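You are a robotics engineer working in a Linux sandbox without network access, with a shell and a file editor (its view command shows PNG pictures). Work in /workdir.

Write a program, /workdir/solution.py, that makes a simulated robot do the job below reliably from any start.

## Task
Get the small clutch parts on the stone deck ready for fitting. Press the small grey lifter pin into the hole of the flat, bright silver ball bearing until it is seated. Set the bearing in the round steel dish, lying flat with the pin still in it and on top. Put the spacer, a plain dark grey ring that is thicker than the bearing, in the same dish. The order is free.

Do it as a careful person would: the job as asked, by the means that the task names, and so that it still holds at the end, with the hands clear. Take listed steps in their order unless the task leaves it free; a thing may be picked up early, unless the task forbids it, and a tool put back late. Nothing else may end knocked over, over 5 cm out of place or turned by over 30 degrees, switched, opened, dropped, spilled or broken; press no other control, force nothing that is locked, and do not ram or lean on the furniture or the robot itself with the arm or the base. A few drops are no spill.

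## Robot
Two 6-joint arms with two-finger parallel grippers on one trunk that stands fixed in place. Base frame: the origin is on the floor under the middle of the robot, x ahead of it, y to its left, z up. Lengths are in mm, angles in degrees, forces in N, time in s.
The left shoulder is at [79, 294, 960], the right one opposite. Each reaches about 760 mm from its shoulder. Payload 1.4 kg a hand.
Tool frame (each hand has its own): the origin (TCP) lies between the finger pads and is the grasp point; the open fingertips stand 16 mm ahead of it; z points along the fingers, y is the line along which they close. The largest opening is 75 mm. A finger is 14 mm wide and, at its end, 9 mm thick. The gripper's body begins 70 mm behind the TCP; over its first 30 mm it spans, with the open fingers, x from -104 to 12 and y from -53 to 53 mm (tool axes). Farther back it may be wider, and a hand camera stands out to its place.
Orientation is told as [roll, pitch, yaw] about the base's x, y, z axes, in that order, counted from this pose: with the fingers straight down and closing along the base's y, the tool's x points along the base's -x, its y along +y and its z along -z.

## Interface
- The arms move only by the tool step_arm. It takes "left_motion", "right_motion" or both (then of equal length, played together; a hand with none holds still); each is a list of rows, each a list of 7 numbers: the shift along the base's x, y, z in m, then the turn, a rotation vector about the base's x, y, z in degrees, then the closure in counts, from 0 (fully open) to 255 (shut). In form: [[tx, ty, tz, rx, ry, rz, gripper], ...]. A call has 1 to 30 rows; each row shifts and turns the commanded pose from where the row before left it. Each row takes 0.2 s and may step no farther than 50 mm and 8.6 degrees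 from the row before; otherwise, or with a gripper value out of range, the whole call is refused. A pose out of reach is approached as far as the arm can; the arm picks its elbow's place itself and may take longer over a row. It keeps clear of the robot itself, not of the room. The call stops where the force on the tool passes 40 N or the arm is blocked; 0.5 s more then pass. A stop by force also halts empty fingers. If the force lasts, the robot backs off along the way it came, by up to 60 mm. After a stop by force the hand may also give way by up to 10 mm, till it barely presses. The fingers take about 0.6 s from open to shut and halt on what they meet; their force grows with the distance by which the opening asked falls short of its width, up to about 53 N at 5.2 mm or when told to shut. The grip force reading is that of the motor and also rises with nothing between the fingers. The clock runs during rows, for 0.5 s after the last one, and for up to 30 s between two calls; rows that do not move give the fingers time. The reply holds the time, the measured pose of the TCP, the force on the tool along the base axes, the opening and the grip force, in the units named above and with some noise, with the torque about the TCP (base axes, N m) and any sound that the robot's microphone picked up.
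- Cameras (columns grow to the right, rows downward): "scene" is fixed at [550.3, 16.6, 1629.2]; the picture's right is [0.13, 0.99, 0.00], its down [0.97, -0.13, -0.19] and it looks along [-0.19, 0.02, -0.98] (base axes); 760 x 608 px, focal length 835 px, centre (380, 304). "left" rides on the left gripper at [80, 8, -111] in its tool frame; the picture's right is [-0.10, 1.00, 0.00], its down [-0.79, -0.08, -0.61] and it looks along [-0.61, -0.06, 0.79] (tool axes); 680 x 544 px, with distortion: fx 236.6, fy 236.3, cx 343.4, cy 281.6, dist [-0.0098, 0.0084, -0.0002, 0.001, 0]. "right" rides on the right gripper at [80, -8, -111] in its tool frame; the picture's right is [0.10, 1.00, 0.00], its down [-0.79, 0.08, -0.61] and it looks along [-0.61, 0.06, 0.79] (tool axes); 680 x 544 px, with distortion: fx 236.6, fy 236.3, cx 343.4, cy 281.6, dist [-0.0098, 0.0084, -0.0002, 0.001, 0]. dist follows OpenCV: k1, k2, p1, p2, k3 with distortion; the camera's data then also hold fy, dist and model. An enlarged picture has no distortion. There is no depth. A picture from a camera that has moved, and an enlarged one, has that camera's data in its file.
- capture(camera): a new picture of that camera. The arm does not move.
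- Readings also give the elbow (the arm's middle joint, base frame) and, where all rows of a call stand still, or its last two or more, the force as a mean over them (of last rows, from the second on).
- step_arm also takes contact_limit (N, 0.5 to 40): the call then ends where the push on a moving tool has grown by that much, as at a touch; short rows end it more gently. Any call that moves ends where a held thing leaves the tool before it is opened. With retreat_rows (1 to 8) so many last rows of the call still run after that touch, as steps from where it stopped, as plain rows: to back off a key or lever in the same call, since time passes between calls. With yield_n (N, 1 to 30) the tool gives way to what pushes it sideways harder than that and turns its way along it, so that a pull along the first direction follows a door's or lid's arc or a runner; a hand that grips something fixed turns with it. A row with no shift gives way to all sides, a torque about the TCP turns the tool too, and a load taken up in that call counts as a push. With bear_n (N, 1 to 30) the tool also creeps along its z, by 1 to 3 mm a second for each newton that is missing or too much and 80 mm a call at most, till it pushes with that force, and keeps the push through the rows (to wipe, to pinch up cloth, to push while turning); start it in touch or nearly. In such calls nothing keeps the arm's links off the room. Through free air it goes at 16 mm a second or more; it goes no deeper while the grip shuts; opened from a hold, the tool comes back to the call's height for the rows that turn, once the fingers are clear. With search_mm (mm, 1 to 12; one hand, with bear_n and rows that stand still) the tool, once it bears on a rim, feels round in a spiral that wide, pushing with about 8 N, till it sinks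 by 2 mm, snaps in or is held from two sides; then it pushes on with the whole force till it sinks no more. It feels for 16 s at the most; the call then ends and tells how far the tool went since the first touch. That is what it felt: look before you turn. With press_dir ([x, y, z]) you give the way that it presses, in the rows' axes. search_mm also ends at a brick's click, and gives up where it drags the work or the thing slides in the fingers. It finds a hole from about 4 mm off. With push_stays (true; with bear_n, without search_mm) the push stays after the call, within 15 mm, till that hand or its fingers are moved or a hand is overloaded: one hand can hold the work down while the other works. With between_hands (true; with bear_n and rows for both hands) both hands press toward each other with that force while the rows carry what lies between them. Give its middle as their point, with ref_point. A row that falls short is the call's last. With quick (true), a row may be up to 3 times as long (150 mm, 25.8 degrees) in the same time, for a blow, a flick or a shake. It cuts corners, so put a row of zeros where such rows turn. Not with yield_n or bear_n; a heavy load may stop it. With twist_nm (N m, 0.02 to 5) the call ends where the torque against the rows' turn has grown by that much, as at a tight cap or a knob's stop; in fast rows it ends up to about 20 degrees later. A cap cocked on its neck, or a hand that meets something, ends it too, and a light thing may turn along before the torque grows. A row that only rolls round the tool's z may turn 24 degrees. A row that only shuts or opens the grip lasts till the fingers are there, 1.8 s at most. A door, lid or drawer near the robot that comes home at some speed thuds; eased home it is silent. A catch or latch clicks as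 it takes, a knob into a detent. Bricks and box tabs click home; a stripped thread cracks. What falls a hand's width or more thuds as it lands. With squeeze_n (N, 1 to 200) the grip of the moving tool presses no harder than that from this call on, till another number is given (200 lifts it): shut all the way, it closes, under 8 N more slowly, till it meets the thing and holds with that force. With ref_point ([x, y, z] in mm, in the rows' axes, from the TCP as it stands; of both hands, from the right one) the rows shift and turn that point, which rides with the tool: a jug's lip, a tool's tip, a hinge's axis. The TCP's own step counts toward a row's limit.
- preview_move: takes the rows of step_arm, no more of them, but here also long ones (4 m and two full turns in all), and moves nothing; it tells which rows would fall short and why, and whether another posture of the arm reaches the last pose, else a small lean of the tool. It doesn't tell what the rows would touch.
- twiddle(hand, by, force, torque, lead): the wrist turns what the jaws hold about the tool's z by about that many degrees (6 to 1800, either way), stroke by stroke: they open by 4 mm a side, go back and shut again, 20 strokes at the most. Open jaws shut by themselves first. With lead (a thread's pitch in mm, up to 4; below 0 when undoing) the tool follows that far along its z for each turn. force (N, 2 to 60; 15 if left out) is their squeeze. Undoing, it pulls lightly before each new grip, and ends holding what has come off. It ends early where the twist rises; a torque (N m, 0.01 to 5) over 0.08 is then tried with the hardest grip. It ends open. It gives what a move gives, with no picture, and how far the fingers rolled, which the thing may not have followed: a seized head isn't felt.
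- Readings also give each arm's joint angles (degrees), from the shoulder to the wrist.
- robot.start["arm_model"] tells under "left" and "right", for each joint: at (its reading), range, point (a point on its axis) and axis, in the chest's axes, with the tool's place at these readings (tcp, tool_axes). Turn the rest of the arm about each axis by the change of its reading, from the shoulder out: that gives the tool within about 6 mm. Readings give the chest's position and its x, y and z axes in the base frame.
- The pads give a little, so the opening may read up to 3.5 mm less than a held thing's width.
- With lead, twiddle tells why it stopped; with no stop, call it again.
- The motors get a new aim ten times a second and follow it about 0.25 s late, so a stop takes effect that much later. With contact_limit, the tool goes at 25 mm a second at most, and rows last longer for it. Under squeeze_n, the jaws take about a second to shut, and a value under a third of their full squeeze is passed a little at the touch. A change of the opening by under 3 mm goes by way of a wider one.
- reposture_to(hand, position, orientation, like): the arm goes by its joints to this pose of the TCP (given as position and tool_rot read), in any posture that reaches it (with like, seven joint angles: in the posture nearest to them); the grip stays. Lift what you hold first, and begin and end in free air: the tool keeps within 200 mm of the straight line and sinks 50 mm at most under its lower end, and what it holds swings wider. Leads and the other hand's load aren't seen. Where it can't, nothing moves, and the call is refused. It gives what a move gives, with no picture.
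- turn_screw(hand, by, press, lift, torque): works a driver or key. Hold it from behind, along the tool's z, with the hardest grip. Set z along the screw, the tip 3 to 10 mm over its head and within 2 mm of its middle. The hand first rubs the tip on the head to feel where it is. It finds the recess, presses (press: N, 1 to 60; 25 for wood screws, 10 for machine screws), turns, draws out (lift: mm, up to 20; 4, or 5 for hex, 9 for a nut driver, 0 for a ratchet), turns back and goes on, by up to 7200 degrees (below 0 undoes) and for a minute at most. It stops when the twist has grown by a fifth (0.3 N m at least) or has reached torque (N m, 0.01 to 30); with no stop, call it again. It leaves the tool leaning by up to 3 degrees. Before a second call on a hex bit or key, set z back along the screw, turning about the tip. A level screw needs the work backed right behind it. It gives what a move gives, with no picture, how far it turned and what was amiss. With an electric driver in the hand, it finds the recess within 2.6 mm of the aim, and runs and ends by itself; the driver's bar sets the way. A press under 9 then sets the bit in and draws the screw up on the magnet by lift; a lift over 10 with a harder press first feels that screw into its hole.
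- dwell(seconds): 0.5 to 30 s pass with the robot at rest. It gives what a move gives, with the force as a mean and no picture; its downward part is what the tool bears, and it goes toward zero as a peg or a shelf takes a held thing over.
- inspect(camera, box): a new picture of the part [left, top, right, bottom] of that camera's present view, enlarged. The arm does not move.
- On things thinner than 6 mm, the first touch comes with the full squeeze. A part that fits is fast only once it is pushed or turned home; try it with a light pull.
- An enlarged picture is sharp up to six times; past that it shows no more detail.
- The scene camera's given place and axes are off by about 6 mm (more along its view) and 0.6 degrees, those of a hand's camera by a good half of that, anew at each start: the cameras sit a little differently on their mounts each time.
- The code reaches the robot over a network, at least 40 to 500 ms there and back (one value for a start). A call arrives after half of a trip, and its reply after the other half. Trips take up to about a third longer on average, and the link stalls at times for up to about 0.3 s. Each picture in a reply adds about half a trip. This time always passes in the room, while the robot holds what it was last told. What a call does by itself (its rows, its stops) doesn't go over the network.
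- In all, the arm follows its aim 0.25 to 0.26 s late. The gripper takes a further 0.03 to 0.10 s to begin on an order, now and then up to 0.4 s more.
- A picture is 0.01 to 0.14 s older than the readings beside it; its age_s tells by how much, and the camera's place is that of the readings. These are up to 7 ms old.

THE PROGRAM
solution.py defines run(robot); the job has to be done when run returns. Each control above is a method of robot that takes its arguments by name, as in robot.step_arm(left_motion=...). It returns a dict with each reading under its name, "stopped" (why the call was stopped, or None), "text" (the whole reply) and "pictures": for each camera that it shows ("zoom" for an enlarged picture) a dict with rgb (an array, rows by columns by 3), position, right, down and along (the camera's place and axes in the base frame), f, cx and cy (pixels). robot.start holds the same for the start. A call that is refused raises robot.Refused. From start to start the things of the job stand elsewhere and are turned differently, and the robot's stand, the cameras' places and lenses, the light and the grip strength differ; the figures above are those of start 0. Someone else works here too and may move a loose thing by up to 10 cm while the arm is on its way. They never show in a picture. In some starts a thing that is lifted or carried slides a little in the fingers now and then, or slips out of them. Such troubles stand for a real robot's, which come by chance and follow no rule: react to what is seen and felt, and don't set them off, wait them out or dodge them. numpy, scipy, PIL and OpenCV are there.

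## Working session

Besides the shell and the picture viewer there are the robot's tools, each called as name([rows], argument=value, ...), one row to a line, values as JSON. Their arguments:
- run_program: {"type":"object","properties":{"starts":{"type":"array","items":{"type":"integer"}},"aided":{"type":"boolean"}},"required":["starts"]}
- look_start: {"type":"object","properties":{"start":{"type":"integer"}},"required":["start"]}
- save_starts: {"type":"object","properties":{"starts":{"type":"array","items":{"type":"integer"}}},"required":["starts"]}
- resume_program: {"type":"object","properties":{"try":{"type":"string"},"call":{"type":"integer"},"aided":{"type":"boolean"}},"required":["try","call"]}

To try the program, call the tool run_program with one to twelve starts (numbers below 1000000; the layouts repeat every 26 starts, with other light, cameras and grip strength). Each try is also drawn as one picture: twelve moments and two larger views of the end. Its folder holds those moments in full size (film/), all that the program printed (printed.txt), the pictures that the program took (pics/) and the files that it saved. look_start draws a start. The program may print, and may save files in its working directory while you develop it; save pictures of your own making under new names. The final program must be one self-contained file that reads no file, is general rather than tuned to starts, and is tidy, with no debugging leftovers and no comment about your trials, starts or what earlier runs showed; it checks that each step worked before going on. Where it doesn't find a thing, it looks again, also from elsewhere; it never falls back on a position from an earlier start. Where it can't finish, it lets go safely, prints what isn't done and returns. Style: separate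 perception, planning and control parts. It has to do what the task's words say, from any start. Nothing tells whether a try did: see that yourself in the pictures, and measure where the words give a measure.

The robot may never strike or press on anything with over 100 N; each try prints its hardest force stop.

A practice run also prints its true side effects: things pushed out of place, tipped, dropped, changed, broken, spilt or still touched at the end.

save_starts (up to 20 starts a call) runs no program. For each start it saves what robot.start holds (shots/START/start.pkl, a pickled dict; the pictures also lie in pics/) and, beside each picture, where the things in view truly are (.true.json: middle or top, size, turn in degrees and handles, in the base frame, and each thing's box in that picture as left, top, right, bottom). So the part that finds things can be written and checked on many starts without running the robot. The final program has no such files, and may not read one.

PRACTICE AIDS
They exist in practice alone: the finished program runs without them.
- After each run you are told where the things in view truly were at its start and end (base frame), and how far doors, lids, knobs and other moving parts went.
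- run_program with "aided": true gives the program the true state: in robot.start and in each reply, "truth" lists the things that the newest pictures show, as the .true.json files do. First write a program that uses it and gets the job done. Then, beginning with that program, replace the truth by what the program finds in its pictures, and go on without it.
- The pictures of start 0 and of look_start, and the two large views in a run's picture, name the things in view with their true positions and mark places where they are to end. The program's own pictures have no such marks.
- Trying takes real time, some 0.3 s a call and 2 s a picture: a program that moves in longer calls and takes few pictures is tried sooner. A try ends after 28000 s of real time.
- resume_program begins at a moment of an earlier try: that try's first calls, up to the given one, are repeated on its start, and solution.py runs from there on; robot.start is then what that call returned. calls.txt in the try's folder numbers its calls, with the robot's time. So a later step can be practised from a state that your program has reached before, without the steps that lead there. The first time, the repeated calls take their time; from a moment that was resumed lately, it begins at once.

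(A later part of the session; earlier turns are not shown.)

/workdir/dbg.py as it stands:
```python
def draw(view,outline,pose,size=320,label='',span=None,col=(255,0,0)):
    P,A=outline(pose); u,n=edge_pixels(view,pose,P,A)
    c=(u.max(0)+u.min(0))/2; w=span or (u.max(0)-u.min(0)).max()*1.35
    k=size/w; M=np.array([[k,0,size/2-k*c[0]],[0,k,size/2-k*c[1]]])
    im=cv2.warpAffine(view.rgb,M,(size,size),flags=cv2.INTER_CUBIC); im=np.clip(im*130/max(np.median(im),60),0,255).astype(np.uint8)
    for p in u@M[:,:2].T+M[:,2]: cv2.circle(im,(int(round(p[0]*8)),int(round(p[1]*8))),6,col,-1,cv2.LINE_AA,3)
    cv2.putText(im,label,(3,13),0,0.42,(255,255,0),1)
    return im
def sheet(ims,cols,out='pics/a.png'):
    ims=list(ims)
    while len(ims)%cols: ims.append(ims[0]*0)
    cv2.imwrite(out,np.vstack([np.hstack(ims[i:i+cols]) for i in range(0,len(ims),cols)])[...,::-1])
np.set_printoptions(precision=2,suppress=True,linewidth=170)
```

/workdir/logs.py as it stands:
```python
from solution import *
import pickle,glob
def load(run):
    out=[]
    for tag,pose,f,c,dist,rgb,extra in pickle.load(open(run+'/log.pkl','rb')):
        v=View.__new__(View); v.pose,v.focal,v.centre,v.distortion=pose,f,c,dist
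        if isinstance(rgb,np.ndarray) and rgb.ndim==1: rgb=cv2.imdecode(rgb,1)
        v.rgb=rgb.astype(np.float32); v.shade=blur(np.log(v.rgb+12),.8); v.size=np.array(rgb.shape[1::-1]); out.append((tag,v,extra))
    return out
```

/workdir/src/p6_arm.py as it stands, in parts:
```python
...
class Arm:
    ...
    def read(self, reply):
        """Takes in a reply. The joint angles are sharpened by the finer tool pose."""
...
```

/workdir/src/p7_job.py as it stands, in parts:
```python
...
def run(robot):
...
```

run_program(starts=[0,1,2,3,5,6,7,8,9,10,11,12], aided=true)

```text
start 0: the program ran to its end; ended at 123 s after 53 calls; force stops 0; side effects: lifter pin is still touched; picture: runs/018_start0/film.png
truly, at the start (base frame, mm): clutch release bearing middle [460.0, -123.0, 724.0], turned -48.0 degrees; steel parts dish middle [523.0, 166.0, 741.0], turned -120.0 degrees; spacer ring middle [566.0, 5.0, 727.0], turned -31.0 degrees; clutch lifter pin middle [540.0, -130.0, 731.0], turned -90.0 degrees
truly, at the end (base frame, mm): clutch release bearing middle [453.0, -126.0, 739.0], turned -50.0 degrees; steel parts dish middle [523.0, 166.0, 741.0], turned -120.0 degrees; spacer ring middle [566.0, 5.0, 727.0], turned -31.0 degrees; clutch lifter pin middle [453.0, -126.0, 747.0], turned -86.0 degrees; low stool middle [764.0, -375.0, 800.0], turned -90.0 degrees; oil dipstick middle [868.0, -101.0, 827.0], turned -82.0 degrees; clutch cover middle [870.0, -22.0, 781.0], turned -82.0 degrees
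211 front 432
  22.5       open_to right 50 gap 49.9 at [ 334.3 -349.   950.4] corner z 213.5
  37.2    calibrate_mount right -> True 
  37.2       fix [14.2 -4.9  2.4 -3.6  1.9  2.5] z 209 front 432
  37.2 survey 
  46.6    find_dish  -> <dish [532. 166. 720.] t0 s0.75> 
  46.6    recognise [ 472. -126.  720.] -> <bearing [ 470.1 -123.1  720. ] t0 s0.86> #0
  46.6    recognise [371.   3. 720.] -> <pin [386.2   3.3 727.7] t79 s0.50> #1
  46.6    recognise [ 552. -132.  720.] -> <pin [ 550.1 -129.9  720. ] t0 s0.61> #2
  46.6    recognise [579.   4. 720.] -> <spacer [575.6   5.3 720.2] t0 s0.94> #3
  46.6 fit_pin R(c0 right [c0 [ 550.1 -129.9  720. ] h19 l22] [c0 [ 470.1 -123.1  721. ] h23 lNone])
  46.6 take right <pin [ 550.1 -129.9  720. ] t0 s0.61> [c0 [ 550.1 -129.9  720. ] h19 l22]
  62.5       open_to right 25 gap 25.1 at [ 335.7 -348.8  948. ] corner z 211.1
  71.2       fix [0.7 2.9 0.6 0.1 0.  0.3] z 158 front 432
  71.2    see right <pin [ 550.1 -129.9  720. ] t0 s0.61> 10 -> <pin [ 550.2 -129.8  720.2] t0 s0.77> #4
  79.5       fix [ 0.6 -0.9 -0.   0.   0.  -0.1] z 119 front 432
  79.5    see right <pin [ 550.2 -129.8  720.2] t0 s0.77> 5 -> <pin [ 550.  -130.   720.5] t0 s0.77> #5
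  86.6    see right <pin [ 550.  -130.   720.5] t0 s0.77> 5 -> <pin [ 549.3 -129.6  720.6] t0 s0.76> #6
  89.3       open_to right 0 gap 6.1 at [ 548.4 -131.2  749.2] corner z 12.2
  91.0       open_to right 0 gap 6.1 at [ 548.4 -131.1  749.1] corner z 12.1
  91.0    see right <pin [ 549.3 -129.6  720.6] t0 s0.76> 5 -> <pin [ 549.7 -130.6  720.7] t0 s0.67> #7
  96.2       fix [ 0.2 -1.5 -0.9 -0.  -0.1 -0.2] z 122 front 432
  96.2    see right <bearing [ 470.1 -123.1  720. ] t0 s0.86> 8 -> <bearing [ 469.9 -123.2  720.1] t0 s0.94> #8
  96.2       held pin d [-0.2 -0.1  0.1  0.3 -0.5 -0.1] lean 21.8 s0.70
 102.8    see right <bearing [ 469.9 -123.2  720.1] t0 s0.94> 6 -> <bearing [ 470.5 -124.1  720.4] t0 s0.84> #10
 114.4       pushed 4 foot [ 465.3 -126.   723.6] miss [-4.1 -1.4 -2.8 -0.2  0.4 -0. ] F [-3.8, -1.6, 4.3]
 114.4    see right <bearing [ 470.5 -124.1  720.4] t0 s0.84> 6 -> <bearing [ 464.6 -126.2  719.5] t0 s0.70> #11
 114.4    work_in right 23.3 -> True off [ 0.7 -0.   4.1]
 118.0     !! right heard: snap
 118.0       pushed 8 foot [ 464.9 -126.7  718.9] miss [-0.5 -0.8 -1.6  0.  -0.2 -0.1] F [-0.8, 0.4, 9.1]
 122.2       held bearing with the pin d [ 0.3  0.1 -0.2 -0.3  0.6  0.1] lean 22.3 s0.68
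 122.2    lifts_bearing right -> True 
pictures 22 real 213

start 1: the program ran to its end; ended at 136 s after 58 calls; force stops 0; side effects: lifter pin is still touched; picture: runs/018_start1/film.png
truly, at the start (base frame, mm): clutch release bearing middle [543.0, 22.0, 724.0], turned 73.0 degrees; steel parts dish middle [574.0, 180.0, 741.0], turned 59.0 degrees; spacer ring middle [641.0, -33.0, 727.0], turned 41.0 degrees; clutch lifter pin middle [540.0, -180.0, 731.0], turned -90.0 degrees
truly, at the end (base frame, mm): clutch release bearing middle [538.0, 20.0, 735.0], turned 71.0 degrees; steel parts dish middle [574.0, 180.0, 741.0], turned 59.0 degrees; spacer ring middle [641.0, -33.0, 727.0], turned 41.0 degrees; clutch lifter pin middle [538.0, 20.0, 743.0], turned -71.0 degrees; oil bottle middle [782.0, 198.0, 748.0], turned 2.0 degrees; clutch cover middle [870.0, -72.0, 781.0], turned -82.0 degrees; oil dipstick middle [868.0, -151.0, 827.0], turned -82.0 degrees; bottle cap middle [806.0, 310.0, 748.0], turned 2.0 degrees
4.1       open_to right 50 gap 49.7 at [ 334.4 -348.2  950.8] corner z 213.9
  39.4    calibrate_mount right -> True 
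  39.4       fix [ -3.3 -10.4  -0.7  -0.5   0.3   1.5] z 211 front 416
  39.4 survey 
  49.8    find_dish  -> <dish [569. 173. 720.] t0 s0.73> 
  49.8    recognise [539.  16. 720.] -> <bearing [538.4  16.4 720. ] t0 s0.72> #0
  49.8    recognise [ 770. -106.  720.] -> None #1
  49.8    recognise [639. -41. 720.] -> <spacer [635.5 -38.7 719.9] t0 s0.92> #2
  49.8    recognise [ 536. -188.  720.] -> <pin [ 534.8 -185.2  720. ] t0 s0.69> #3
  49.8 fit_pin R(c4 right [c0 [ 534.8 -185.2  720. ] h14 l26] [c0 [538.4  16.4 721. ] h33 lNone])
  49.8 take right <pin [ 534.8 -185.2  720. ] t0 s0.69> [c0 [ 534.8 -185.2  720. ] h14 l26]
  62.4       open_to right 25 gap 25.1 at [ 331.4 -349.   947.4] corner z 210.5
  70.7       fix [-0.5  1.8  0.8  0.1 -0.   0.2] z 150 front 416
  70.7    see right <pin [ 534.8 -185.2  720. ] t0 s0.69> 10 -> <pin [ 534.9 -185.1  720.1] t0 s0.83> #4
  77.2       fix [0.  0.1 0.2 0.  0.  0.1] z 113 front 416
  77.2    see right <pin [ 534.9 -185.1  720.1] t0 s0.83> 5 -> <pin [ 534.7 -185.1  720.2] t0 s0.79> #5
  86.8    see right <pin [ 534.7 -185.1  720.2] t0 s0.79> 5 -> <pin [ 534.3 -185.   720.2] t0 s0.82> #6
  89.5       open_to right 0 gap 6.3 at [ 532.5 -185.8  749.1] corner z 12.1
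  91.3       open_to right 0 gap 6.3 at [ 532.4 -185.9  749. ] corner z 12.0
  91.3    see right <pin [ 534.3 -185.   720.2] t0 s0.82> 5 -> <pin [ 534.4 -185.4  720.1] t0 s0.71> #7
  98.7       fix [ 0.1 -3.4 -2.1 -0.4  0.  -0.3] z 116 front 416
  98.7    see right <bearing [538.4  16.4 720. ] t0 s0.72> 8 -> <bearing [538.1  16.1 719.7] t0 s0.91> #8
  98.7       held pin d [-0.4 -0.   0.5  0.1 -0.8 -0.1] lean 25.4 s0.78
 110.0    see right <bearing [538.1  16.1 719.7] t0 s0.91> 6 -> <bearing [540.2  17.7 720.5] t0 s0.72> #10
 115.1    see right <bearing [540.2  17.7 720.5] t0 s0.72> 6 -> <bearing [539.7  18.5 720. ] t0 s0.84> #11
 127.2       pushed 4 foot [536.4  15.2 723.2] miss [-2.2 -2.6 -2.8 -0.3  0.6 -0. ] F [-6.7, -3.2, 4.5]
 127.2    see right <bearing [539.7  18.5 720. ] t0 s0.84> 6 -> None #12
 127.2    work_in right 33.5 -> True off [-4.6 -0.9  3.2]
 130.9     !! right heard: snap
 130.9       pushed 8 foot [535.9  15.  718.7] miss [-0.5 -0.2 -1.5 -0.1  0.1  0.1] F [2.5, 1.1, 8.6]
 135.1       held bearing with the pin d [ 0.4  0.1 -0.3 -0.4  0.5  0.2] lean 25.9 s0.69
 135.1    lifts_bearing right -> True 
pictures 23 real 227

start 2: the program ran to its end; ended at 114 s after 63 calls; force stops 0; side effects: lifter pin is still touched; picture: runs/018_start2/film.png
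truly, at the start (base frame, mm): clutch release bearing middle [555.0, -182.0, 724.0], turned -68.0 degrees; steel parts dish middle [576.0, 130.0, 741.0], turned -91.0 degrees; spacer ring middle [658.0, -107.0, 727.0], turned -56.0 degrees; rag middle [540.0, -689.0, 727.0]
truly, at the end (base frame, mm): clutch release bearing middle [548.0, -185.0, 738.0], turned -68.0 degrees; steel parts dish middle [576.0, 130.0, 741.0], turned -91.0 degrees; spacer ring middle [658.0, -107.0, 727.0], turned -56.0 degrees; clutch lifter pin middle [548.0, -185.0, 747.0], turned -95.0 degrees; low stool middle [814.0, -375.0, 800.0], turned -90.0 degrees; oil dipstick middle [918.0, -101.0, 827.0], turned -82.0 degrees; clutch cover middle [920.0, -22.0, 781.0], turned -82.0 degrees
.3       fix [  8.  -11.9   1.3  -1.5   2.   -1. ] z 208 front 480
  33.3 survey 
  41.4    find_dish  -> <dish [586. 123. 720.] t0 s0.62> 
  41.4    recognise [ 566. -190.  720.] -> <bearing [ 562.1 -191.3  720. ] t0 s0.92> #0
  41.4    recognise [ 601. -140.  720.] -> <pin [ 598.  -138.9  720. ] t0 s0.65> #1
  41.4    recognise [ 663. -118.  720.] -> <spacer [ 666.3 -116.1  720.1] t0 s0.75> #2
  41.4 fit_pin R(c0 right [c0 [ 598.  -138.9  720. ] h17 l22] [c0 [ 562.1 -191.3  721. ] h12 lNone])
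  41.4 take right <pin [ 598.  -138.9  720. ] t0 s0.65> [c0 [ 598.  -138.9  720. ] h17 l22]
  46.4       open_to right 25 gap 25.0 at [ 334.5 -348.9  946.7] corner z 209.7
  54.5       fix [0.7 2.  0.3 0.  0.1 0.1] z 159 front 480
  54.5    see right <pin [ 598.  -138.9  720. ] t0 s0.65> 10 -> <pin [ 597.9 -139.   720.1] t0 s0.73> #3
  61.8       fix [ 0.1  1.2 -0.1 -0.  -0.   0.2] z 120 front 480
  61.8    see right <pin [ 597.9 -139.   720.1] t0 s0.73> 5 -> <pin [ 597.5 -139.   720.5] t0 s0.76> #4
  72.9    see right <pin [ 597.5 -139.   720.5] t0 s0.76> 5 -> <pin [ 596.7 -138.2  721.1] t0 s0.79> #5
  82.1    see right <pin [ 596.7 -138.2  721.1] t0 s0.79> 5 -> <pin [ 596.7 -137.2  721.6] t0 s0.80> #6
  84.1    see right <pin [ 596.7 -137.2  721.6] t0 s0.80> 5 -> <pin [ 596.1 -136.9  721.7] t0 s0.78> #7
  85.9       open_to right 0 gap 6.5 at [ 594.2 -138.   750.5] corner z 13.5
  87.3       open_to right 0 gap 6.5 at [ 594.3 -138.   750.5] corner z 13.5
  87.3    see right <pin [ 596.1 -136.9  721.7] t0 s0.78> 5 -> <pin [ 596.9 -137.3  721.9] t0 s0.65> #8
  91.3       fix [ 0.3 -0.3 -0.5  0.2  0.1  0.1] z 124 front 480
  91.3    see right <bearing [ 562.1 -191.3  720. ] t0 s0.92> 8 -> <bearing [ 561.6 -191.4  720.7] t0 s0.95> #9
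  91.3       held pin d [-0.4  0.1 -0.4 -0.2 -2.5  0.1] lean 19.5 s0.79
  96.3    see right <bearing [ 561.6 -191.4  720.7] t0 s0.95> 6 -> <bearing [ 561.7 -191.8  720.7] t0 s0.83> #11
 106.9       pushed 4 foot [ 555.5 -192.7  724.2] miss [-4.7 -0.7 -2.5 -0.1  1.  -0.1] F [-4.8, -0.7, 4.0]
 106.9    see right <bearing [ 561.7 -191.8  720.7] t0 s0.83> 6 -> <bearing [ 554.2 -193.8  720.6] t0 s0.42> #12
 106.9    work_in right 12.2 -> True off [1.5 0.7 3.6]
 109.7     !! right heard: snap
 109.7       pushed 8 foot [ 554.5 -192.   719.5] miss [-1.   0.8 -1.7 -0.   0.1  0.1] F [-1.7, -1.0, 8.5]
 113.6       held bearing with the pin d [ 0.6 -0.1 -0.3  0.   0.5 -0. ] lean 20.0 s0.58
 113.6    lifts_bearing right -> True 
pictures 23 real 192

start 3: the program ran to its end; ended at 134 s after 54 calls; force stops 0; side effects: lifter pin is still touched; picture: runs/018_start3/film.png
truly, at the start (base frame, mm): clutch release bearing middle [568.0, -66.0, 724.0], turned 96.0 degrees; steel parts dish middle [577.0, 228.0, 741.0], turned -59.0 degrees; spacer ring middle [539.0, -2.0, 727.0], turned 40.0 degrees; rag middle [540.0, -689.0, 727.0]
truly, at the end (base frame, mm): clutch release bearing middle [563.0, -68.0, 739.0], turned 96.0 degrees; steel parts dish middle [577.0, 228.0, 741.0], turned -59.0 degrees; spacer ring middle [539.0, -2.0, 727.0], turned 40.0 degrees; clutch lifter pin middle [563.0, -68.0, 748.0], turned -82.0 degrees; clutch cover middle [920.0, -22.0, 781.0], turned -82.0 degrees; oil dipstick middle [918.0, -101.0, 827.0], turned -82.0 degrees; low stool middle [814.0, -375.0, 800.0], turned -90.0 degrees; oil bottle middle [832.0, 248.0, 748.0], turned 2.0 degrees
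0.4] z 209 front 480
  22.2       open_to right 50 gap 50.1 at [ 336.9 -348.6  951.6] corner z 214.7
  37.1    calibrate_mount right -> True 
  37.1       fix [  7.6 -12.7   2.1   0.3   2.4  -1.1] z 208 front 480
  37.1 survey 
  46.3    find_dish  -> <dish [585. 221. 720.] t0 s0.73> 
  46.3    recognise [576. -73. 720.] -> <bearing [575.5 -74.4 720. ] t0 s0.82> #0
  46.3    recognise [369.  51. 720.] -> None #1
  46.3    recognise [550. -13. 720.] -> <spacer [546.2 -10.2 720.1] t0 s0.61> #2
  46.3    recognise [837. -59. 720.] -> None #3
  46.3    recognise [ 599. -143.  720.] -> <pin [ 597.6 -139.3  720. ] t0 s0.57> #4
  46.3 fit_pin R(c0 right [c0 [ 597.6 -139.3  720. ] h17 l22] [c0 [575.5 -74.4 721. ] h24 lNone])
  46.3 take right <pin [ 597.6 -139.3  720. ] t0 s0.57> [c0 [ 597.6 -139.3  720. ] h17 l22]
  74.3       open_to right 25 gap 25.1 at [ 334.9 -348.3  946.7] corner z 209.7
  83.0       fix [ 1.6  1.1 -0.6  0.2 -0.   0.1] z 155 front 480
  83.0    see right <pin [ 597.6 -139.3  720. ] t0 s0.57> 10 -> <pin [ 598.1 -139.   720.3] t0 s0.73> #5
  88.9       fix [-0.6  1.7  0.2  0.   0.   0.2] z 117 front 480
  88.9    see right <pin [ 598.1 -139.   720.3] t0 s0.73> 5 -> <pin [ 598.  -138.9  720.4] t0 s0.80> #6
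  94.2    see right <pin [ 598.  -138.9  720.4] t0 s0.80> 5 -> <pin [ 596.9 -139.2  721.1] t0 s0.83> #7
  96.7       open_to right 0 gap 6.2 at [ 595.6 -139.1  749.8] corner z 12.8
  98.4       open_to right 0 gap 6.2 at [ 595.7 -139.1  749.8] corner z 12.8
  98.4    see right <pin [ 596.9 -139.2  721.1] t0 s0.83> 5 -> <pin [ 596.7 -138.9  721.4] t0 s0.72> #8
 103.4       fix [ 0.  -2.1 -0.7 -0.2  0.  -0.3] z 121 front 480
 103.4    see right <bearing [575.5 -74.4 720. ] t0 s0.82> 8 -> <bearing [574.9 -75.1 720.9] t0 s0.94> #9
 103.4       held pin d [-0.2 -0.1 -0.   0.4 -0.7 -0.1] lean 21.2 s0.78
 114.5    see right <bearing [574.9 -75.1 720.9] t0 s0.94> 6 -> <bearing [575.1 -74.9 721.2] t0 s0.89> #11
 126.2       pushed 4 foot [570.8 -76.8 725.2] miss [-3.  -1.4 -2.  -0.4  0.7  0.1] F [-6.5, -4.4, 3.3]
 126.2    see right <bearing [575.1 -74.9 721.2] t0 s0.89> 6 -> <bearing [569.5 -77.5 720.7] t0 s0.43> #12
 126.2    work_in right 23.7 -> True off [1.5 0.1 4.5]
 129.7     !! right heard: snap
 129.7       pushed 8 foot [570.1 -76.8 720.2] miss [-0.7  0.  -2.   0.  -0.  -0. ] F [1.6, -0.3, 8.2]
 133.8       held bearing with the pin d [ 0.2  0.1  0.2 -0.1  1.6  0. ] lean 22.8 s0.69
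 133.8    lifts_bearing right -> True 
pictures 23 real 260

start 5: the program ran to its end; ended at 137 s after 54 calls; force stops 0; side effects: lifter pin is still touched; picture: runs/018_start5/film.png
truly, at the start (base frame, mm): clutch release bearing middle [496.0, -39.0, 724.0], turned -37.0 degrees; steel parts dish middle [532.0, 243.0, 741.0], turned -93.0 degrees; spacer ring middle [654.0, -78.0, 727.0], turned -159.0 degrees; clutch lifter pin middle [590.0, -130.0, 731.0], turned -90.0 degrees
truly, at the end (base frame, mm): clutch release bearing middle [491.0, -42.0, 737.0], turned -39.0 degrees; steel parts dish middle [532.0, 243.0, 741.0], turned -93.0 degrees; spacer ring middle [654.0, -78.0, 727.0], turned -159.0 degrees; clutch lifter pin middle [491.0, -42.0, 745.0], turned -77.0 degrees; clutch cover middle [920.0, -22.0, 781.0], turned -82.0 degrees; oil dipstick middle [918.0, -101.0, 827.0], turned -82.0 degrees; oil bottle middle [832.0, 248.0, 748.0], turned 2.0 degrees
 0.2 -2.8] z 209 front 480
  22.9       open_to right 50 gap 49.8 at [ 334.4 -348.8  951.3] corner z 214.4
  37.6    calibrate_mount right -> True 
  37.6       fix [ 6.9 -0.6 -1.7 -1.8  3.5  0.6] z 212 front 480
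  37.6 survey 
  47.7    find_dish  -> <dish [533. 247. 720.] t0 s0.70> 
  47.7    recognise [500. -33. 720.] -> <bearing [496.9 -32.2 720. ] t0 s0.50> #0
  47.7    recognise [350.  20. 720.] -> None #1
  47.7    recognise [654. -68. 720.] -> <spacer [653.3 -70.6 719.9] t0 s0.77> #2
  47.7    recognise [830. -42. 720.] -> None #3
  47.7    recognise [ 592. -125.  720.] -> <pin [ 590.1 -122.3  720. ] t0 s0.62> #4
  47.7 fit_pin R(c0 right [c0 [ 590.1 -122.3  720. ] h19 l22] [c0 [496.9 -32.2 721. ] h32 lNone])
  47.7 take right <pin [ 590.1 -122.3  720. ] t0 s0.62> [c0 [ 590.1 -122.3  720. ] h19 l22]
  76.0       open_to right 25 gap 25.1 at [ 335.4 -348.2  947.5] corner z 210.6
  85.2       fix [-0.7  1.1  1.9  0.1  0.1  0.2] z 159 front 480
  85.2    see right <pin [ 590.1 -122.3  720. ] t0 s0.62> 10 -> <pin [ 590.3 -122.1  719.9] t0 s0.84> #5
  93.8       fix [ 0.4  0.6  0.6  0.  -0.   0.1] z 120 front 480
  93.8    see right <pin [ 590.3 -122.1  719.9] t0 s0.84> 5 -> <pin [ 590.7 -121.9  719.7] t0 s0.82> #6
 100.7    see right <pin [ 590.7 -121.9  719.7] t0 s0.82> 5 -> <pin [ 590.2 -121.9  719.3] t0 s0.82> #7
 103.2       open_to right 0 gap 6.3 at [ 588.1 -122.3  748.2] corner z 11.2
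 104.9       open_to right 0 gap 6.3 at [ 588.1 -122.3  748.1] corner z 11.1
 104.9    see right <pin [ 590.2 -121.9  719.3] t0 s0.82> 5 -> <pin [ 590.1 -121.9  719.1] t0 s0.73> #8
 110.9       fix [ 2.2 -2.4 -2.1 -0.2  0.1 -0.2] z 124 front 480
 110.9    see right <bearing [496.9 -32.2 720. ] t0 s0.50> 8 -> <bearing [497.9 -31.9 718.8] t0 s0.89> #9
 110.9       held pin d [-0.5  0.   0.5  0.1 -1.  -0. ] lean 21.0 s0.75
 117.2    see right <bearing [497.9 -31.9 718.8] t0 s0.89> 6 -> <bearing [498.  -31.8 718.7] t0 s0.89> #11
 128.9       pushed 4 foot [493.9 -36.3 721.8] miss [-3.  -3.8 -2.9 -0.4  0.6 -0.1] F [-5.7, -3.4, 3.6]
 128.9    see right <bearing [498.  -31.8 718.7] t0 s0.89> 6 -> <bearing [493.2 -36.8 717.6] t0 s0.72> #12
 128.9    work_in right 31.5 -> True off [0.9 0.  4.2]
 132.4     !! right heard: snap
 132.4       pushed 8 foot [493.  -35.9 717. ] miss [-0.8  0.4 -1.8  0.   0.2  0.2] F [-0.5, 0.3, 8.1]
 136.5       held bearing with the pin d [ 0.1  0.   0.4 -0.1  1.1  0.1] lean 22.1 s0.64
 136.5    lifts_bearing right -> True 
pictures 23 real 273

start 6: the program ran to its end; ended at 68 s after 27 calls; force stops 0; side effects: none; picture: runs/018_start6/film.png
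truly, at the start (base frame, mm): clutch release bearing middle [479.0, -93.0, 724.0], turned -53.0 degrees; steel parts dish middle [582.0, 243.0, 741.0], turned -54.0 degrees; spacer ring middle [656.0, 14.0, 727.0], turned 148.0 degrees; rag middle [490.0, -689.0, 727.0]
truly, at the end (base frame, mm): clutch release bearing middle [479.0, -93.0, 724.0], turned -53.0 degrees; steel parts dish middle [582.0, 243.0, 741.0], turned -54.0 degrees; spacer ring middle [656.0, 14.0, 727.0], turned 148.0 degrees; clutch lifter pin middle [540.0, -130.0, 731.0], turned -90.0 degrees; rag middle [490.0, -689.0, 727.0]; low stool middle [764.0, -375.0, 800.0], turned -90.0 degrees
   7.0       open_to left 50 gap 49.9 at [336.3 349.7 949.4] corner z 212.5
  14.9    calibrate_mount left -> True 
  14.9       fix [10.4  8.1  0.9  0.7  1.7 -0.5] z 210 front 448
  19.7       open_to right 50 gap 50.1 at [ 335.4 -347.3  950.2] corner z 213.2
  33.4    calibrate_mount right -> True 
  33.4       fix [12.7 -6.7  0.5 -1.   1.3  2.7] z 205 front 448
  33.4 survey 
  42.1    find_dish  -> <dish [592. 246. 720.] t0 s0.65> 
  42.1    recognise [489. -91. 720.] -> <bearing [486.4 -90.4 720. ] t0 s0.67> #0
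  42.1    recognise [663.  12. 720.] -> <spacer [664.1  16.1 720.1] t0 s0.85> #1
  42.1    recognise [ 550. -130.  720.] -> None #2
  42.1    recognise [794. -46. 720.] -> <bearing [786.3 -43.4 733.9] t90 s0.65> #3
  42.1    recognise [859. -87. 720.] -> None #4
  42.1    recognise [ 740. -249.  720.] -> None #5
  42.1    recognise [838.  78. 720.] -> <bearing with t [836.4  79.4 735.7] t124 s0.53> #6
pictures 13 real 168

start 7: the program ran to its end; ended at 52 s after 24 calls; force stops 0; side effects: none; picture: runs/018_start7/film.png
truly, at the start (base frame, mm): clutch release bearing middle [446.0, 38.0, 724.0], turned -120.0 degrees; steel parts dish middle [501.0, 264.0, 741.0], turned 137.0 degrees; spacer ring middle [581.0, -74.0, 727.0], turned 106.0 degrees; clutch lifter pin middle [540.0, -130.0, 731.0], turned -90.0 degrees
truly, at the end (base frame, mm): clutch release bearing middle [446.0, 38.0, 724.0], turned -120.0 degrees; steel parts dish middle [501.0, 264.0, 741.0], turned 137.0 degrees; spacer ring middle [581.0, -74.0, 727.0], turned 106.0 degrees; clutch lifter pin middle [540.0, -130.0, 731.0], turned -90.0 degrees; low stool middle [764.0, -375.0, 800.0], turned -90.0 degrees; rag middle [491.0, -689.0, 727.0]
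   8.1       open_to left 50 gap 50.0 at [335.9 348.5 951.1] corner z 214.2
  16.3    calibrate_mount left -> True 
  16.3       fix [0.3 3.8 2.7 3.5 5.5 0.5] z 208 front 432
  21.5       open_to right 50 gap 50.1 at [ 336.3 -349.8  950.9] corner z 214.0
  35.4    calibrate_mount right -> True 
  35.4       fix [-9.3 -1.6 -0.2  1.6  0.9 -3.4] z 214 front 432
  35.4 survey 
  44.0    find_dish  -> <dish [496. 261. 720.] t0 s0.66> 
  44.0    recognise [444.  33. 720.] -> <bearing [439.8  34.7 720. ] t0 s0.76> #0
  44.0    recognise [576. -75. 720.] -> <spacer [574.7 -77.2 720. ] t0 s0.83> #1
  44.0    recognise [779. -54. 720.] -> None #2
  44.0    recognise [830.  66. 720.] -> <bearing with t [821.6  66.9 735.7] t124 s0.61> #3
pictures 10 real 119

start 8: the program ran to its end; ended at 117 s after 57 calls; force stops 0; side effects: lifter pin is still touched; picture: runs/018_start8/film.png
truly, at the start (base frame, mm): clutch release bearing middle [581.0, -16.0, 724.0], turned -149.0 degrees; steel parts dish middle [546.0, 98.0, 741.0], turned -89.0 degrees; spacer ring middle [654.0, 27.0, 727.0], turned 156.0 degrees; clutch lifter pin middle [590.0, -180.0, 731.0], turned -90.0 degrees
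truly, at the end (base frame, mm): clutch release bearing middle [577.0, -18.0, 740.0], turned -152.0 degrees; steel parts dish middle [546.0, 98.0, 741.0], turned -89.0 degrees; spacer ring middle [654.0, 27.0, 727.0], turned 156.0 degrees; clutch lifter pin middle [577.0, -18.0, 748.0], turned -74.0 degrees; oil bottle middle [832.0, 198.0, 748.0], turned 2.0 degrees; clutch cover middle [920.0, -72.0, 781.0], turned -82.0 degrees; oil dipstick middle [918.0, -151.0, 827.0], turned -82.0 degrees; bottle cap middle [856.0, 310.0, 748.0], turned 2.0 degrees
9] z 215 front 479
  21.5       open_to right 50 gap 50.0 at [ 334.3 -346.4  950.1] corner z 213.2
  35.6    calibrate_mount right -> True 
  35.6       fix [-2.8 -3.9 -2.7  0.  -2.  -0.6] z 211 front 479
  35.6 survey 
  44.7    find_dish  -> <dish [545.  88. 720.] t0 s0.68> 
  44.7    recognise [583. -25. 720.] -> <bearing [580.7 -23.5 720. ] t0 s0.69> #0
  44.7    recognise [650.  18. 720.] -> <spacer [652.9  19.8 719.9] t0 s0.85> #1
  44.7    recognise [ 594. -190.  720.] -> <pin [ 592.8 -186.7  720. ] t0 s0.85> #2
  44.7 fit_pin R(c8 right [c0 [ 592.8 -186.7  720. ] h12 l30] [c0 [580.7 -23.5 721. ] h28 lNone])
  44.7 take right <pin [ 592.8 -186.7  720. ] t0 s0.85> [c0 [ 592.8 -186.7  720. ] h12 l30]
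  51.5       open_to right 25 gap 25.1 at [ 334.3 -347.9  946.5] corner z 209.6
  59.3       fix [1.5 2.1 1.2 0.3 0.1 0.1] z 142 front 479
  59.3    see right <pin [ 592.8 -186.7  720. ] t0 s0.85> 10 -> <pin [ 592.9 -186.7  720.1] t0 s0.81> #3
  67.3       fix [-0.3  0.  -0.   0.1  0.   0. ] z 101 front 479
  67.3    see right <pin [ 592.9 -186.7  720.1] t0 s0.81> 5 -> <pin [ 592.8 -186.6  720. ] t0 s0.79> #4
  71.2    see right <pin [ 592.8 -186.6  720. ] t0 s0.79> 5 -> <pin [ 592.8 -187.1  719.8] t0 s0.82> #5
  73.6       open_to right 0 gap 6.6 at [ 588.3 -186.7  749.4] corner z 12.6
  75.2       open_to right 0 gap 6.6 at [ 588.3 -186.7  749.4] corner z 12.6
  75.2    see right <pin [ 592.8 -187.1  719.8] t0 s0.82> 5 -> <pin [ 592.8 -185.8  719.9] t0 s0.67> #6
  81.2       fix [-2.3 -3.  -2.1 -0.3 -0.1 -0.2] z 106 front 479
  81.2    see right <bearing [580.7 -23.5 720. ] t0 s0.69> 8 -> <bearing [582.  -23.7 719.2] t0 s0.95> #7
  81.2       held pin d [ 0.  -0.  -0.2  0.  -0.2 -0. ] lean 29.9 s0.71
  91.0    see right <bearing [582.  -23.7 719.2] t0 s0.95> 6 -> <bearing [583.7 -23.8 719.4] t0 s0.77> #9
  97.3    see right <bearing [583.7 -23.8 719.4] t0 s0.77> 6 -> <bearing [583.7 -24.5 718.9] t0 s0.80> #10
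 108.9       pushed 4 foot [579.3 -27.4 722.8] miss [-3.3 -2.2 -2.1 -0.4  0.4  0.1] F [-4.7, -1.4, 4.2]
 108.9    see right <bearing [583.7 -24.5 718.9] t0 s0.80> 6 -> <bearing [579.3 -27.4 718.3] t0 s0.72> #11
 108.9    work_in right 28.0 -> True off [ 0.  -0.   4.5]
 112.1     !! right heard: snap
 112.1       pushed 8 foot [577.7 -26.5 718.6] miss [-1.4  0.9 -1.2 -0.2  0.4  0.1] F [-5.2, -3.0, 8.5]
 116.1       held bearing with the pin d [ 0.   0.   0.6 -0.5  0.9  0.3] lean 30.7 s0.68
 116.1    lifts_bearing right -> True 
pictures 22 real 196

start 9: the program ran to its end; ended at 428 s after 118 calls; force stops 0; side effects: none; picture: runs/018_start9/film.png
truly, at the start (base frame, mm): clutch release bearing middle [581.0, -138.0, 724.0], turned -8.0 degrees; steel parts dish middle [534.0, 123.0, 741.0], turned -73.0 degrees; spacer ring middle [653.0, -112.0, 727.0], turned 150.0 degrees; rag middle [490.0, -689.0, 727.0]; clutch lifter pin middle [540.0, -130.0, 731.0], turned -90.0 degrees; 9 mm T-wrench middle [686.0, -665.0, 727.0], turned 155.0 degrees
truly, at the end (base frame, mm): clutch release bearing middle [581.0, -138.0, 724.0], turned -8.0 degrees; steel parts dish middle [534.0, 123.0, 741.0], turned -73.0 degrees; spacer ring middle [653.0, -112.0, 727.0], turned 150.0 degrees; clutch lifter pin middle [540.0, -130.0, 731.0], turned -90.0 degrees
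17
 149.1    recognise [593.  70. 720.] -> None #18
 183.3       open_to left 75 gap 75.2 at [336.8 349.  948.6] corner z 211.7
 195.9       fix [ 1.   2.6  0.7 -0.2 -0.   0.1] z 226 front 432
 195.9    recognise [739. 298. 720.] -> <bearing [751.1 305.2 733.9] t90 s0.74> #19
 195.9    recognise [738. 240. 720.] -> None #20
 195.9    recognise [745. 153. 720.] -> <bearing [758.7 149.2 733.9] t90 s0.55> #21
 195.9    recognise [738. 277. 720.] -> None #22
 195.9    recognise [741. 173. 720.] -> None #23
 195.9    recognise [740. 212. 720.] -> None #24
 195.9    recognise [627. 398. 720.] -> None #25
 195.9    recognise [600. 115. 730.] -> None #26
 252.1       open_to right 75 gap 74.3 at [ 334.7 -349.9  947.9] corner z 211.0
Trouble a pose is out of the right arm's reach
 259.8 let_go 
 259.8 survey 
 262.5    find_dish  -> <dish [542. 126. 720.] t0 s0.66> 
 262.5    recognise [ 590. -143.  720.] -> <bearing [ 587.2 -140.6  720. ] t0 s0.80> #27
 262.5    recognise [ 547. -133.  720.] -> <pin [ 545.9 -131.8  720. ] t0 s0.55> #28
 262.5    recognise [859. -72. 720.] -> None #29
 262.5    recognise [ 662. -112.  720.] -> <bearing with t [ 657.7 -114.9  735.7] t123 s0.56> #30
 262.5    recognise [818. 377. 720.] -> None #31
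 262.5    recognise [799. -47. 720.] -> None #32
 262.5    recognise [858. -52. 720.] -> None #33
 262.5    recognise [ 847. -252.  720.] -> None #34
 310.0       open_to right 75 gap 74.3 at [ 338.5 -349.3  950.7] corner z 213.8
 317.4       fix [ 0.2  0.2  0.2  0.  -0.   0.1] z 224 front 432
 317.4    recognise [499.  75. 720.] -> None #35
 317.4    recognise [526.  60. 720.] -> None #36
 317.4    recognise [484.  89. 720.] -> None #37
 317.4    recognise [ 701. -287.  720.] -> None #38
 349.3       open_to left 75 gap 75.2 at [335.8 347.8 948.1] corner z 211.1
 361.9       fix [-0.4 -1.3 -0.1 -0.   0.  -0.2] z 227 front 432
 361.9    recognise [738. 295. 720.] -> <bearing [746.1 303.5 733.9] t90 s0.70> #39
 361.9    recognise [746. 149. 720.] -> <bearing [762.1 148.1 733.9] t90 s0.63> #40
 361.9    recognise [739. 232. 720.] -> None #41
 361.9    recognise [739. 270. 720.] -> None #42
 361.9    recognise [741. 169. 720.] -> None #43
 361.9    recognise [740. 195. 720.] -> None #44
 361.9    recognise [599. 110. 730.] -> None #45
 361.9    recognise [627. 398. 720.] -> None #46
 420.2       open_to right 75 gap 74.3 at [ 335.6 -349.6  947.1] corner z 210.2
Trouble a pose is out of the right arm's reach
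 427.9 let_go 
pictures 61 real 726

start 10: the program ran to its end; ended at 109 s after 53 calls; force stops 0; side effects: lifter pin is still touched; picture: runs/018_start10/film.png
truly, at the start (base frame, mm): clutch release bearing middle [511.0, -179.0, 724.0], turned 30.0 degrees; steel parts dish middle [590.0, 119.0, 741.0], turned -71.0 degrees; spacer ring middle [535.0, -77.0, 727.0], turned -47.0 degrees; rag middle [540.0, -739.0, 727.0]
truly, at the end (base frame, mm): clutch release bearing middle [505.0, -181.0, 741.0], turned 30.0 degrees; steel parts dish middle [590.0, 119.0, 741.0], turned -71.0 degrees; spacer ring middle [535.0, -77.0, 727.0], turned -47.0 degrees; clutch lifter pin middle [505.0, -181.0, 749.0], turned -84.0 degrees; low stool middle [814.0, -425.0, 800.0], turned -90.0 degrees; oil dipstick middle [918.0, -151.0, 827.0], turned -82.0 degrees; clutch cover middle [920.0, -72.0, 781.0], turned -82.0 degrees
6] corner z 214.6
  15.2    calibrate_mount left -> True 
  15.2       fix [13.4  1.1 -1.  -0.4 -2.3 -4.9] z 211 front 480
  20.0       open_to right 50 gap 50.0 at [ 335.3 -350.5  952.5] corner z 215.5
  34.0    calibrate_mount right -> True 
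  34.0       fix [ 7.7 -4.1 -0.  -1.4 -3.4  1.9] z 213 front 480
  34.0 survey 
  42.2    find_dish  -> <dish [604. 114. 720.] t0 s0.60> 
  42.2    recognise [ 524. -189.  720.] -> <bearing [ 522.5 -186.3  720. ] t0 s0.87> #0
  42.2    recognise [548. -86. 720.] -> <spacer [546.7 -83.7 720. ] t0 s0.63> #1
  42.2    recognise [ 605. -189.  720.] -> <pin [ 602.8 -187.4  720. ] t0 s0.69> #2
  42.2 fit_pin R(c0 right [c0 [ 602.8 -187.4  720. ] h12 l22] [c0 [ 522.5 -186.3  721. ] h14 lNone])
  42.2 take right <pin [ 602.8 -187.4  720. ] t0 s0.69> [c0 [ 602.8 -187.4  720. ] h12 l22]
  52.8       open_to right 25 gap 25.0 at [ 334.5 -348.9  944.3] corner z 207.4
  60.6       fix [ 1.1 -1.8  0.1  0.3  0.1 -0.3] z 162 front 480
  60.6    see right <pin [ 602.8 -187.4  720. ] t0 s0.69> 10 -> <pin [ 603.1 -187.2  720. ] t0 s0.69> #3
  66.4       fix [ 0.1 -0.2  0.1  0.   0.1 -0. ] z 121 front 480
  66.4    see right <pin [ 603.1 -187.2  720. ] t0 s0.69> 5 -> <pin [ 602.5 -187.5  720.2] t0 s0.70> #4
  76.4    see right <pin [ 602.5 -187.5  720.2] t0 s0.70> 5 -> <pin [ 602.2 -187.2  720.8] t0 s0.75> #5
  78.5       open_to right 0 gap 6.4 at [ 604.5 -187.4  757.6] corner z 20.6
  80.0       open_to right 0 gap 6.4 at [ 604.4 -187.4  757.5] corner z 20.5
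  80.0    see right <pin [ 602.2 -187.2  720.8] t0 s0.75> 5 -> None #6
  84.7       fix [-0.4 -0.5  0.2 -0.1 -0.  -0. ] z 133 front 480
  84.7    see right <bearing [ 522.5 -186.3  720. ] t0 s0.87> 8 -> <bearing [ 522.4 -186.7  720.6] t0 s0.98> #7
  84.7       held pin d [-5.8 -0.6 -4.5 -0.1 -0.   0.1] lean 23.2 s0.67
  90.9    see right <bearing [ 522.4 -186.7  720.6] t0 s0.98> 6 -> <bearing [ 522.6 -186.6  720.9] t0 s0.84> #9
 102.0       pushed 4 foot [ 517.9 -188.7  724.5] miss [-3.5 -1.7 -2.4 -0.3  0.3 -0.2] F [-3.8, -0.7, 4.2]
 102.0    see right <bearing [ 522.6 -186.6  720.9] t0 s0.84> 6 -> <bearing [ 517.5 -188.9  720.3] t0 s0.70> #10
 102.0    work_in right 13.8 -> True off [0.5 0.1 4.1]
 105.1     !! right heard: snap
 105.1       pushed 8 foot [ 517.  -189.   720.4] miss [-0.9 -0.3 -1.1 -0.1  0.   0.1] F [-2.5, -2.0, 8.3]
 109.1       held bearing with the pin d [ 0.2 -0.  -0.4  0.  -0.2 -0. ] lean 23.0 s0.73
 109.1    lifts_bearing right -> True 
pictures 21 real 194

start 11: the program ran to its end; ended at 115 s after 54 calls; force stops 0; side effects: lifter pin is still touched; picture: runs/018_start11/film.png
truly, at the start (base frame, mm): clutch release bearing middle [434.0, -138.0, 724.0], turned 147.0 degrees; steel parts dish middle [488.0, 148.0, 741.0], turned -95.0 degrees; spacer ring middle [578.0, -191.0, 727.0], turned 174.0 degrees; clutch lifter pin middle [490.0, -180.0, 731.0], turned -90.0 degrees
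truly, at the end (base frame, mm): clutch release bearing middle [427.0, -141.0, 742.0], turned 147.0 degrees; steel parts dish middle [488.0, 148.0, 741.0], turned -95.0 degrees; spacer ring middle [578.0, -191.0, 727.0], turned 174.0 degrees; clutch lifter pin middle [427.0, -141.0, 750.0], turned -79.0 degrees; oil dipstick middle [818.0, -151.0, 827.0], turned -82.0 degrees; clutch cover middle [820.0, -72.0, 781.0], turned -82.0 degrees; low stool middle [714.0, -425.0, 800.0], turned -90.0 degrees
      open_to right 50 gap 50.0 at [ 335.7 -350.1  949.5] corner z 212.6
  36.5    calibrate_mount right -> True 
  36.5       fix [-0.3  7.2 -2.   0.1 -4.5  2.5] z 211 front 400
  36.5 survey 
  45.5    find_dish  -> <dish [493. 152. 720.] t0 s0.70> 
  45.5    recognise [ 440. -136.  720.] -> <bearing [ 438.4 -132.3  720. ] t0 s0.73> #0
  45.5    recognise [ 495. -178.  720.] -> <pin [ 494.3 -174.6  720. ] t0 s0.86> #1
  45.5    recognise [ 859. -177.  720.] -> <bearing [ 867.4 -182.8  733.9] t91 s0.50> #2
  45.5    recognise [ 583. -188.  720.] -> <spacer [ 582.1 -185.7  720. ] t0 s0.91> #3
  45.5 fit_pin R(c0 right [c0 [ 494.3 -174.6  720. ] h16 l22] [c0 [ 438.4 -132.3  721. ] h24 lNone])
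  45.5 take right <pin [ 494.3 -174.6  720. ] t0 s0.86> [c0 [ 494.3 -174.6  720. ] h16 l22]
  56.6       open_to right 25 gap 25.1 at [ 336.  -348.8  947.2] corner z 210.2
  63.9       fix [-1.7  0.5  0.7  0.3 -0.1  0.1] z 156 front 400
  63.9    see right <pin [ 494.3 -174.6  720. ] t0 s0.86> 10 -> <pin [ 494.4 -174.4  720.2] t0 s0.79> #4
  69.7       fix [-0.3 -0.1  0.4 -0.   0.1 -0.1] z 118 front 400
  69.7    see right <pin [ 494.4 -174.4  720.2] t0 s0.79> 5 -> <pin [ 494.2 -174.5  720.3] t0 s0.79> #5
  80.6    see right <pin [ 494.2 -174.5  720.3] t0 s0.79> 5 -> <pin [ 494.  -173.3  720.4] t0 s0.77> #6
  82.9       open_to right 0 gap 6.4 at [ 491.4 -175.7  748.9] corner z 11.9
  84.5       open_to right 0 gap 6.4 at [ 491.4 -175.7  748.8] corner z 11.8
  84.5    see right <pin [ 494.  -173.3  720.4] t0 s0.77> 5 -> <pin [ 494.5 -174.9  720.3] t0 s0.67> #7
  89.5       fix [ 1.1 -0.6  0.1 -0.2 -0.  -0.2] z 122 front 384
  89.5    see right <bearing [ 438.4 -132.3  720. ] t0 s0.73> 8 -> <bearing [ 438.6 -132.3  719.8] t0 s0.95> #8
  89.5       held pin d [-0.3 -0.   0.3  0.3 -0.5 -0.1] lean 21.4 s0.71
  95.6    see right <bearing [ 438.6 -132.3  719.8] t0 s0.95> 6 -> <bearing [ 438.8 -132.2  719.7] t0 s0.84> #10
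 107.0       pushed 4 foot [ 431.3 -135.6  722.8] miss [-6.1 -2.7 -2.9 -0.8  1.   0.1] F [-4.0, -2.4, 3.8]
 107.0    see right <bearing [ 438.8 -132.2  719.7] t0 s0.84> 6 -> <bearing [ 432.9 -134.8  719.4] t0 s0.74> #11
 107.0    work_in right 23.9 -> True off [-1.8 -0.1  3.4]
 110.4     !! right heard: snap
 110.4       pushed 8 foot [ 431.1 -136.5  719. ] miss [-0.2 -0.8 -0.7 -0.3  0.1 -0. ] F [0.3, 0.3, 8.8]
 114.4       held bearing with the pin d [-2.   0.1 -0.4 -0.2 -1.9  0.1] lean 19.5 s0.71
 114.4    lifts_bearing right -> True 
pictures 22 real 205

start 12: the program ran to its end; ended at 127 s after 54 calls; force stops 0; side effects: lifter pin is still touched; picture: runs/018_start12/film.png
truly, at the start (base frame, mm): clutch release bearing middle [473.0, -5.0, 724.0], turned 12.0 degrees; steel parts dish middle [489.0, 239.0, 741.0], turned -89.0 degrees; spacer ring middle [671.0, 93.0, 727.0], turned 176.0 degrees; clutch lifter pin middle [540.0, -130.0, 731.0], turned -90.0 degrees
truly, at the end (base frame, mm): clutch release bearing middle [469.0, -8.0, 739.0], turned 11.0 degrees; steel parts dish middle [489.0, 239.0, 741.0], turned -89.0 degrees; spacer ring middle [671.0, 93.0, 727.0], turned 176.0 degrees; clutch lifter pin middle [469.0, -8.0, 747.0], turned -74.0 degrees; oil bottle middle [782.0, 248.0, 748.0], turned 2.0 degrees; clutch cover middle [870.0, -22.0, 781.0], turned -82.0 degrees; oil dipstick middle [868.0, -101.0, 827.0], turned -82.0 degrees
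  3.2] z 215 front 432
  22.6       open_to right 50 gap 49.8 at [ 335.2 -349.8  951.4] corner z 214.5
  37.4    calibrate_mount right -> True 
  37.4       fix [ 2.8 -4.9 -2.7  2.1 -0.8 -0.9] z 212 front 432
  37.4 survey 
  46.4    find_dish  -> <dish [496. 231. 720.] t0 s0.69> 
  46.4    recognise [481. -13. 720.] -> <bearing [480.1 -12.  719.9] t0 s0.85> #0
  46.4    recognise [381. -72. 720.] -> None #1
  46.4    recognise [834.  71. 720.] -> None #2
  46.4    recognise [677.  86. 720.] -> <spacer [676.8  86.6 719.9] t0 s0.84> #3
  46.4    recognise [ 549. -138.  720.] -> <pin [ 547.3 -136.1  720. ] t0 s0.53> #4
  46.4 fit_pin R(c0 right [c0 [ 547.3 -136.1  720. ] h19 l22] [c0 [480.1 -12.  720.9] h34 lNone])
  46.4 take right <pin [ 547.3 -136.1  720. ] t0 s0.53> [c0 [ 547.3 -136.1  720. ] h19 l22]
  68.7       open_to right 25 gap 25.0 at [ 334.6 -349.5  946. ] corner z 209.1
  77.1       fix [ 0.5 -0.   0.4  0.1 -0.1  0.1] z 158 front 432
  77.1    see right <pin [ 547.3 -136.1  720. ] t0 s0.53> 10 -> <pin [ 547.9 -136.1  720. ] t0 s0.80> #5
  87.0       fix [-0.1 -0.3  0.   0.   0.   0. ] z 119 front 432
  87.0    see right <pin [ 547.9 -136.1  720. ] t0 s0.80> 5 -> <pin [ 547.5 -136.1  720.1] t0 s0.85> #6
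  91.3    see right <pin [ 547.5 -136.1  720.1] t0 s0.85> 5 -> <pin [ 547.1 -136.   719.8] t0 s0.82> #7
  93.7       open_to right 0 gap 6.4 at [ 545.2 -136.4  748.1] corner z 11.1
  95.3       open_to right 0 gap 6.4 at [ 545.2 -136.6  748. ] corner z 11.0
  95.3    see right <pin [ 547.1 -136.   719.8] t0 s0.82> 5 -> <pin [ 547.5 -135.9  719.7] t0 s0.73> #8
 101.5       fix [ 0.2 -3.2 -1.3 -0.3 -0.  -0.3] z 122 front 432
 101.5    see right <bearing [480.1 -12.  719.9] t0 s0.85> 8 -> <bearing [480.3 -12.  719.7] t0 s0.83> #9
 101.5       held pin d [-0.3  0.1  0.  -0.2 -1.1  0.1] lean 20.7 s0.76
 107.8    see right <bearing [480.3 -12.  719.7] t0 s0.83> 6 -> <bearing [480.6 -11.8 719.7] t0 s0.88> #11
 119.3       pushed 4 foot [478.9 -14.3 723.9] miss [-0.9 -1.8 -1.7 -0.3 -0.1  0.1] F [-3.9, -2.9, 4.3]
 119.3    see right <bearing [480.6 -11.8 719.7] t0 s0.88> 6 -> <bearing [478.7 -14.4 719.3] t0 s0.76> #12
 119.3    work_in right 34.4 -> True off [ 0.2 -0.   4.6]
 122.8     !! right heard: snap
 122.8       pushed 8 foot [478.  -14.8 719.8] miss [-0.8 -0.4 -1.1 -0.2  0.1  0.1] F [-4.0, -3.0, 7.7]
 126.8       held bearing with the pin d [ 0.4  0.  -0.  -0.2  0.7  0.1] lean 21.3 s0.67
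 126.8    lifts_bearing right -> True 
pictures 23 real 237
```

```bash
cd /workdir && cat > t_v.py <<'E'
from logs import *
exec(open('dbg.py').read())
ims=[]
def add(run,idx):
    L=load(run)
    for i in idx:
        tag,v,e=L[i]
        im=cv2.resize(v.rgb,(300,240),interpolation=cv2.INTER_AREA).astype(np.uint8)
        lab=f"{run[-9:]} #{i} "+(f"{e[1][0][:14]} {e[1][2]:.2f}" if tag=='recognise' and e[1] else 'none')
        cv2.putText(im,lab,(3,13),0,0.42,(255,255,0),1); ims.append(im)
add('runs/018_start6',[0,1,2,3,6]); add('runs/018_start7',[0,1,3]); add('runs/018_start9',[27,28,30,19]); add('runs/018_start5',[0,2,4]); add('runs/018_start12',[0,3,4]); add('runs/018_start3',[0,2,4]); add('runs/018_start10',[0,1,2])
sheet(ims,6)
E
python3 t_v.py
```

```text
(no output)
```

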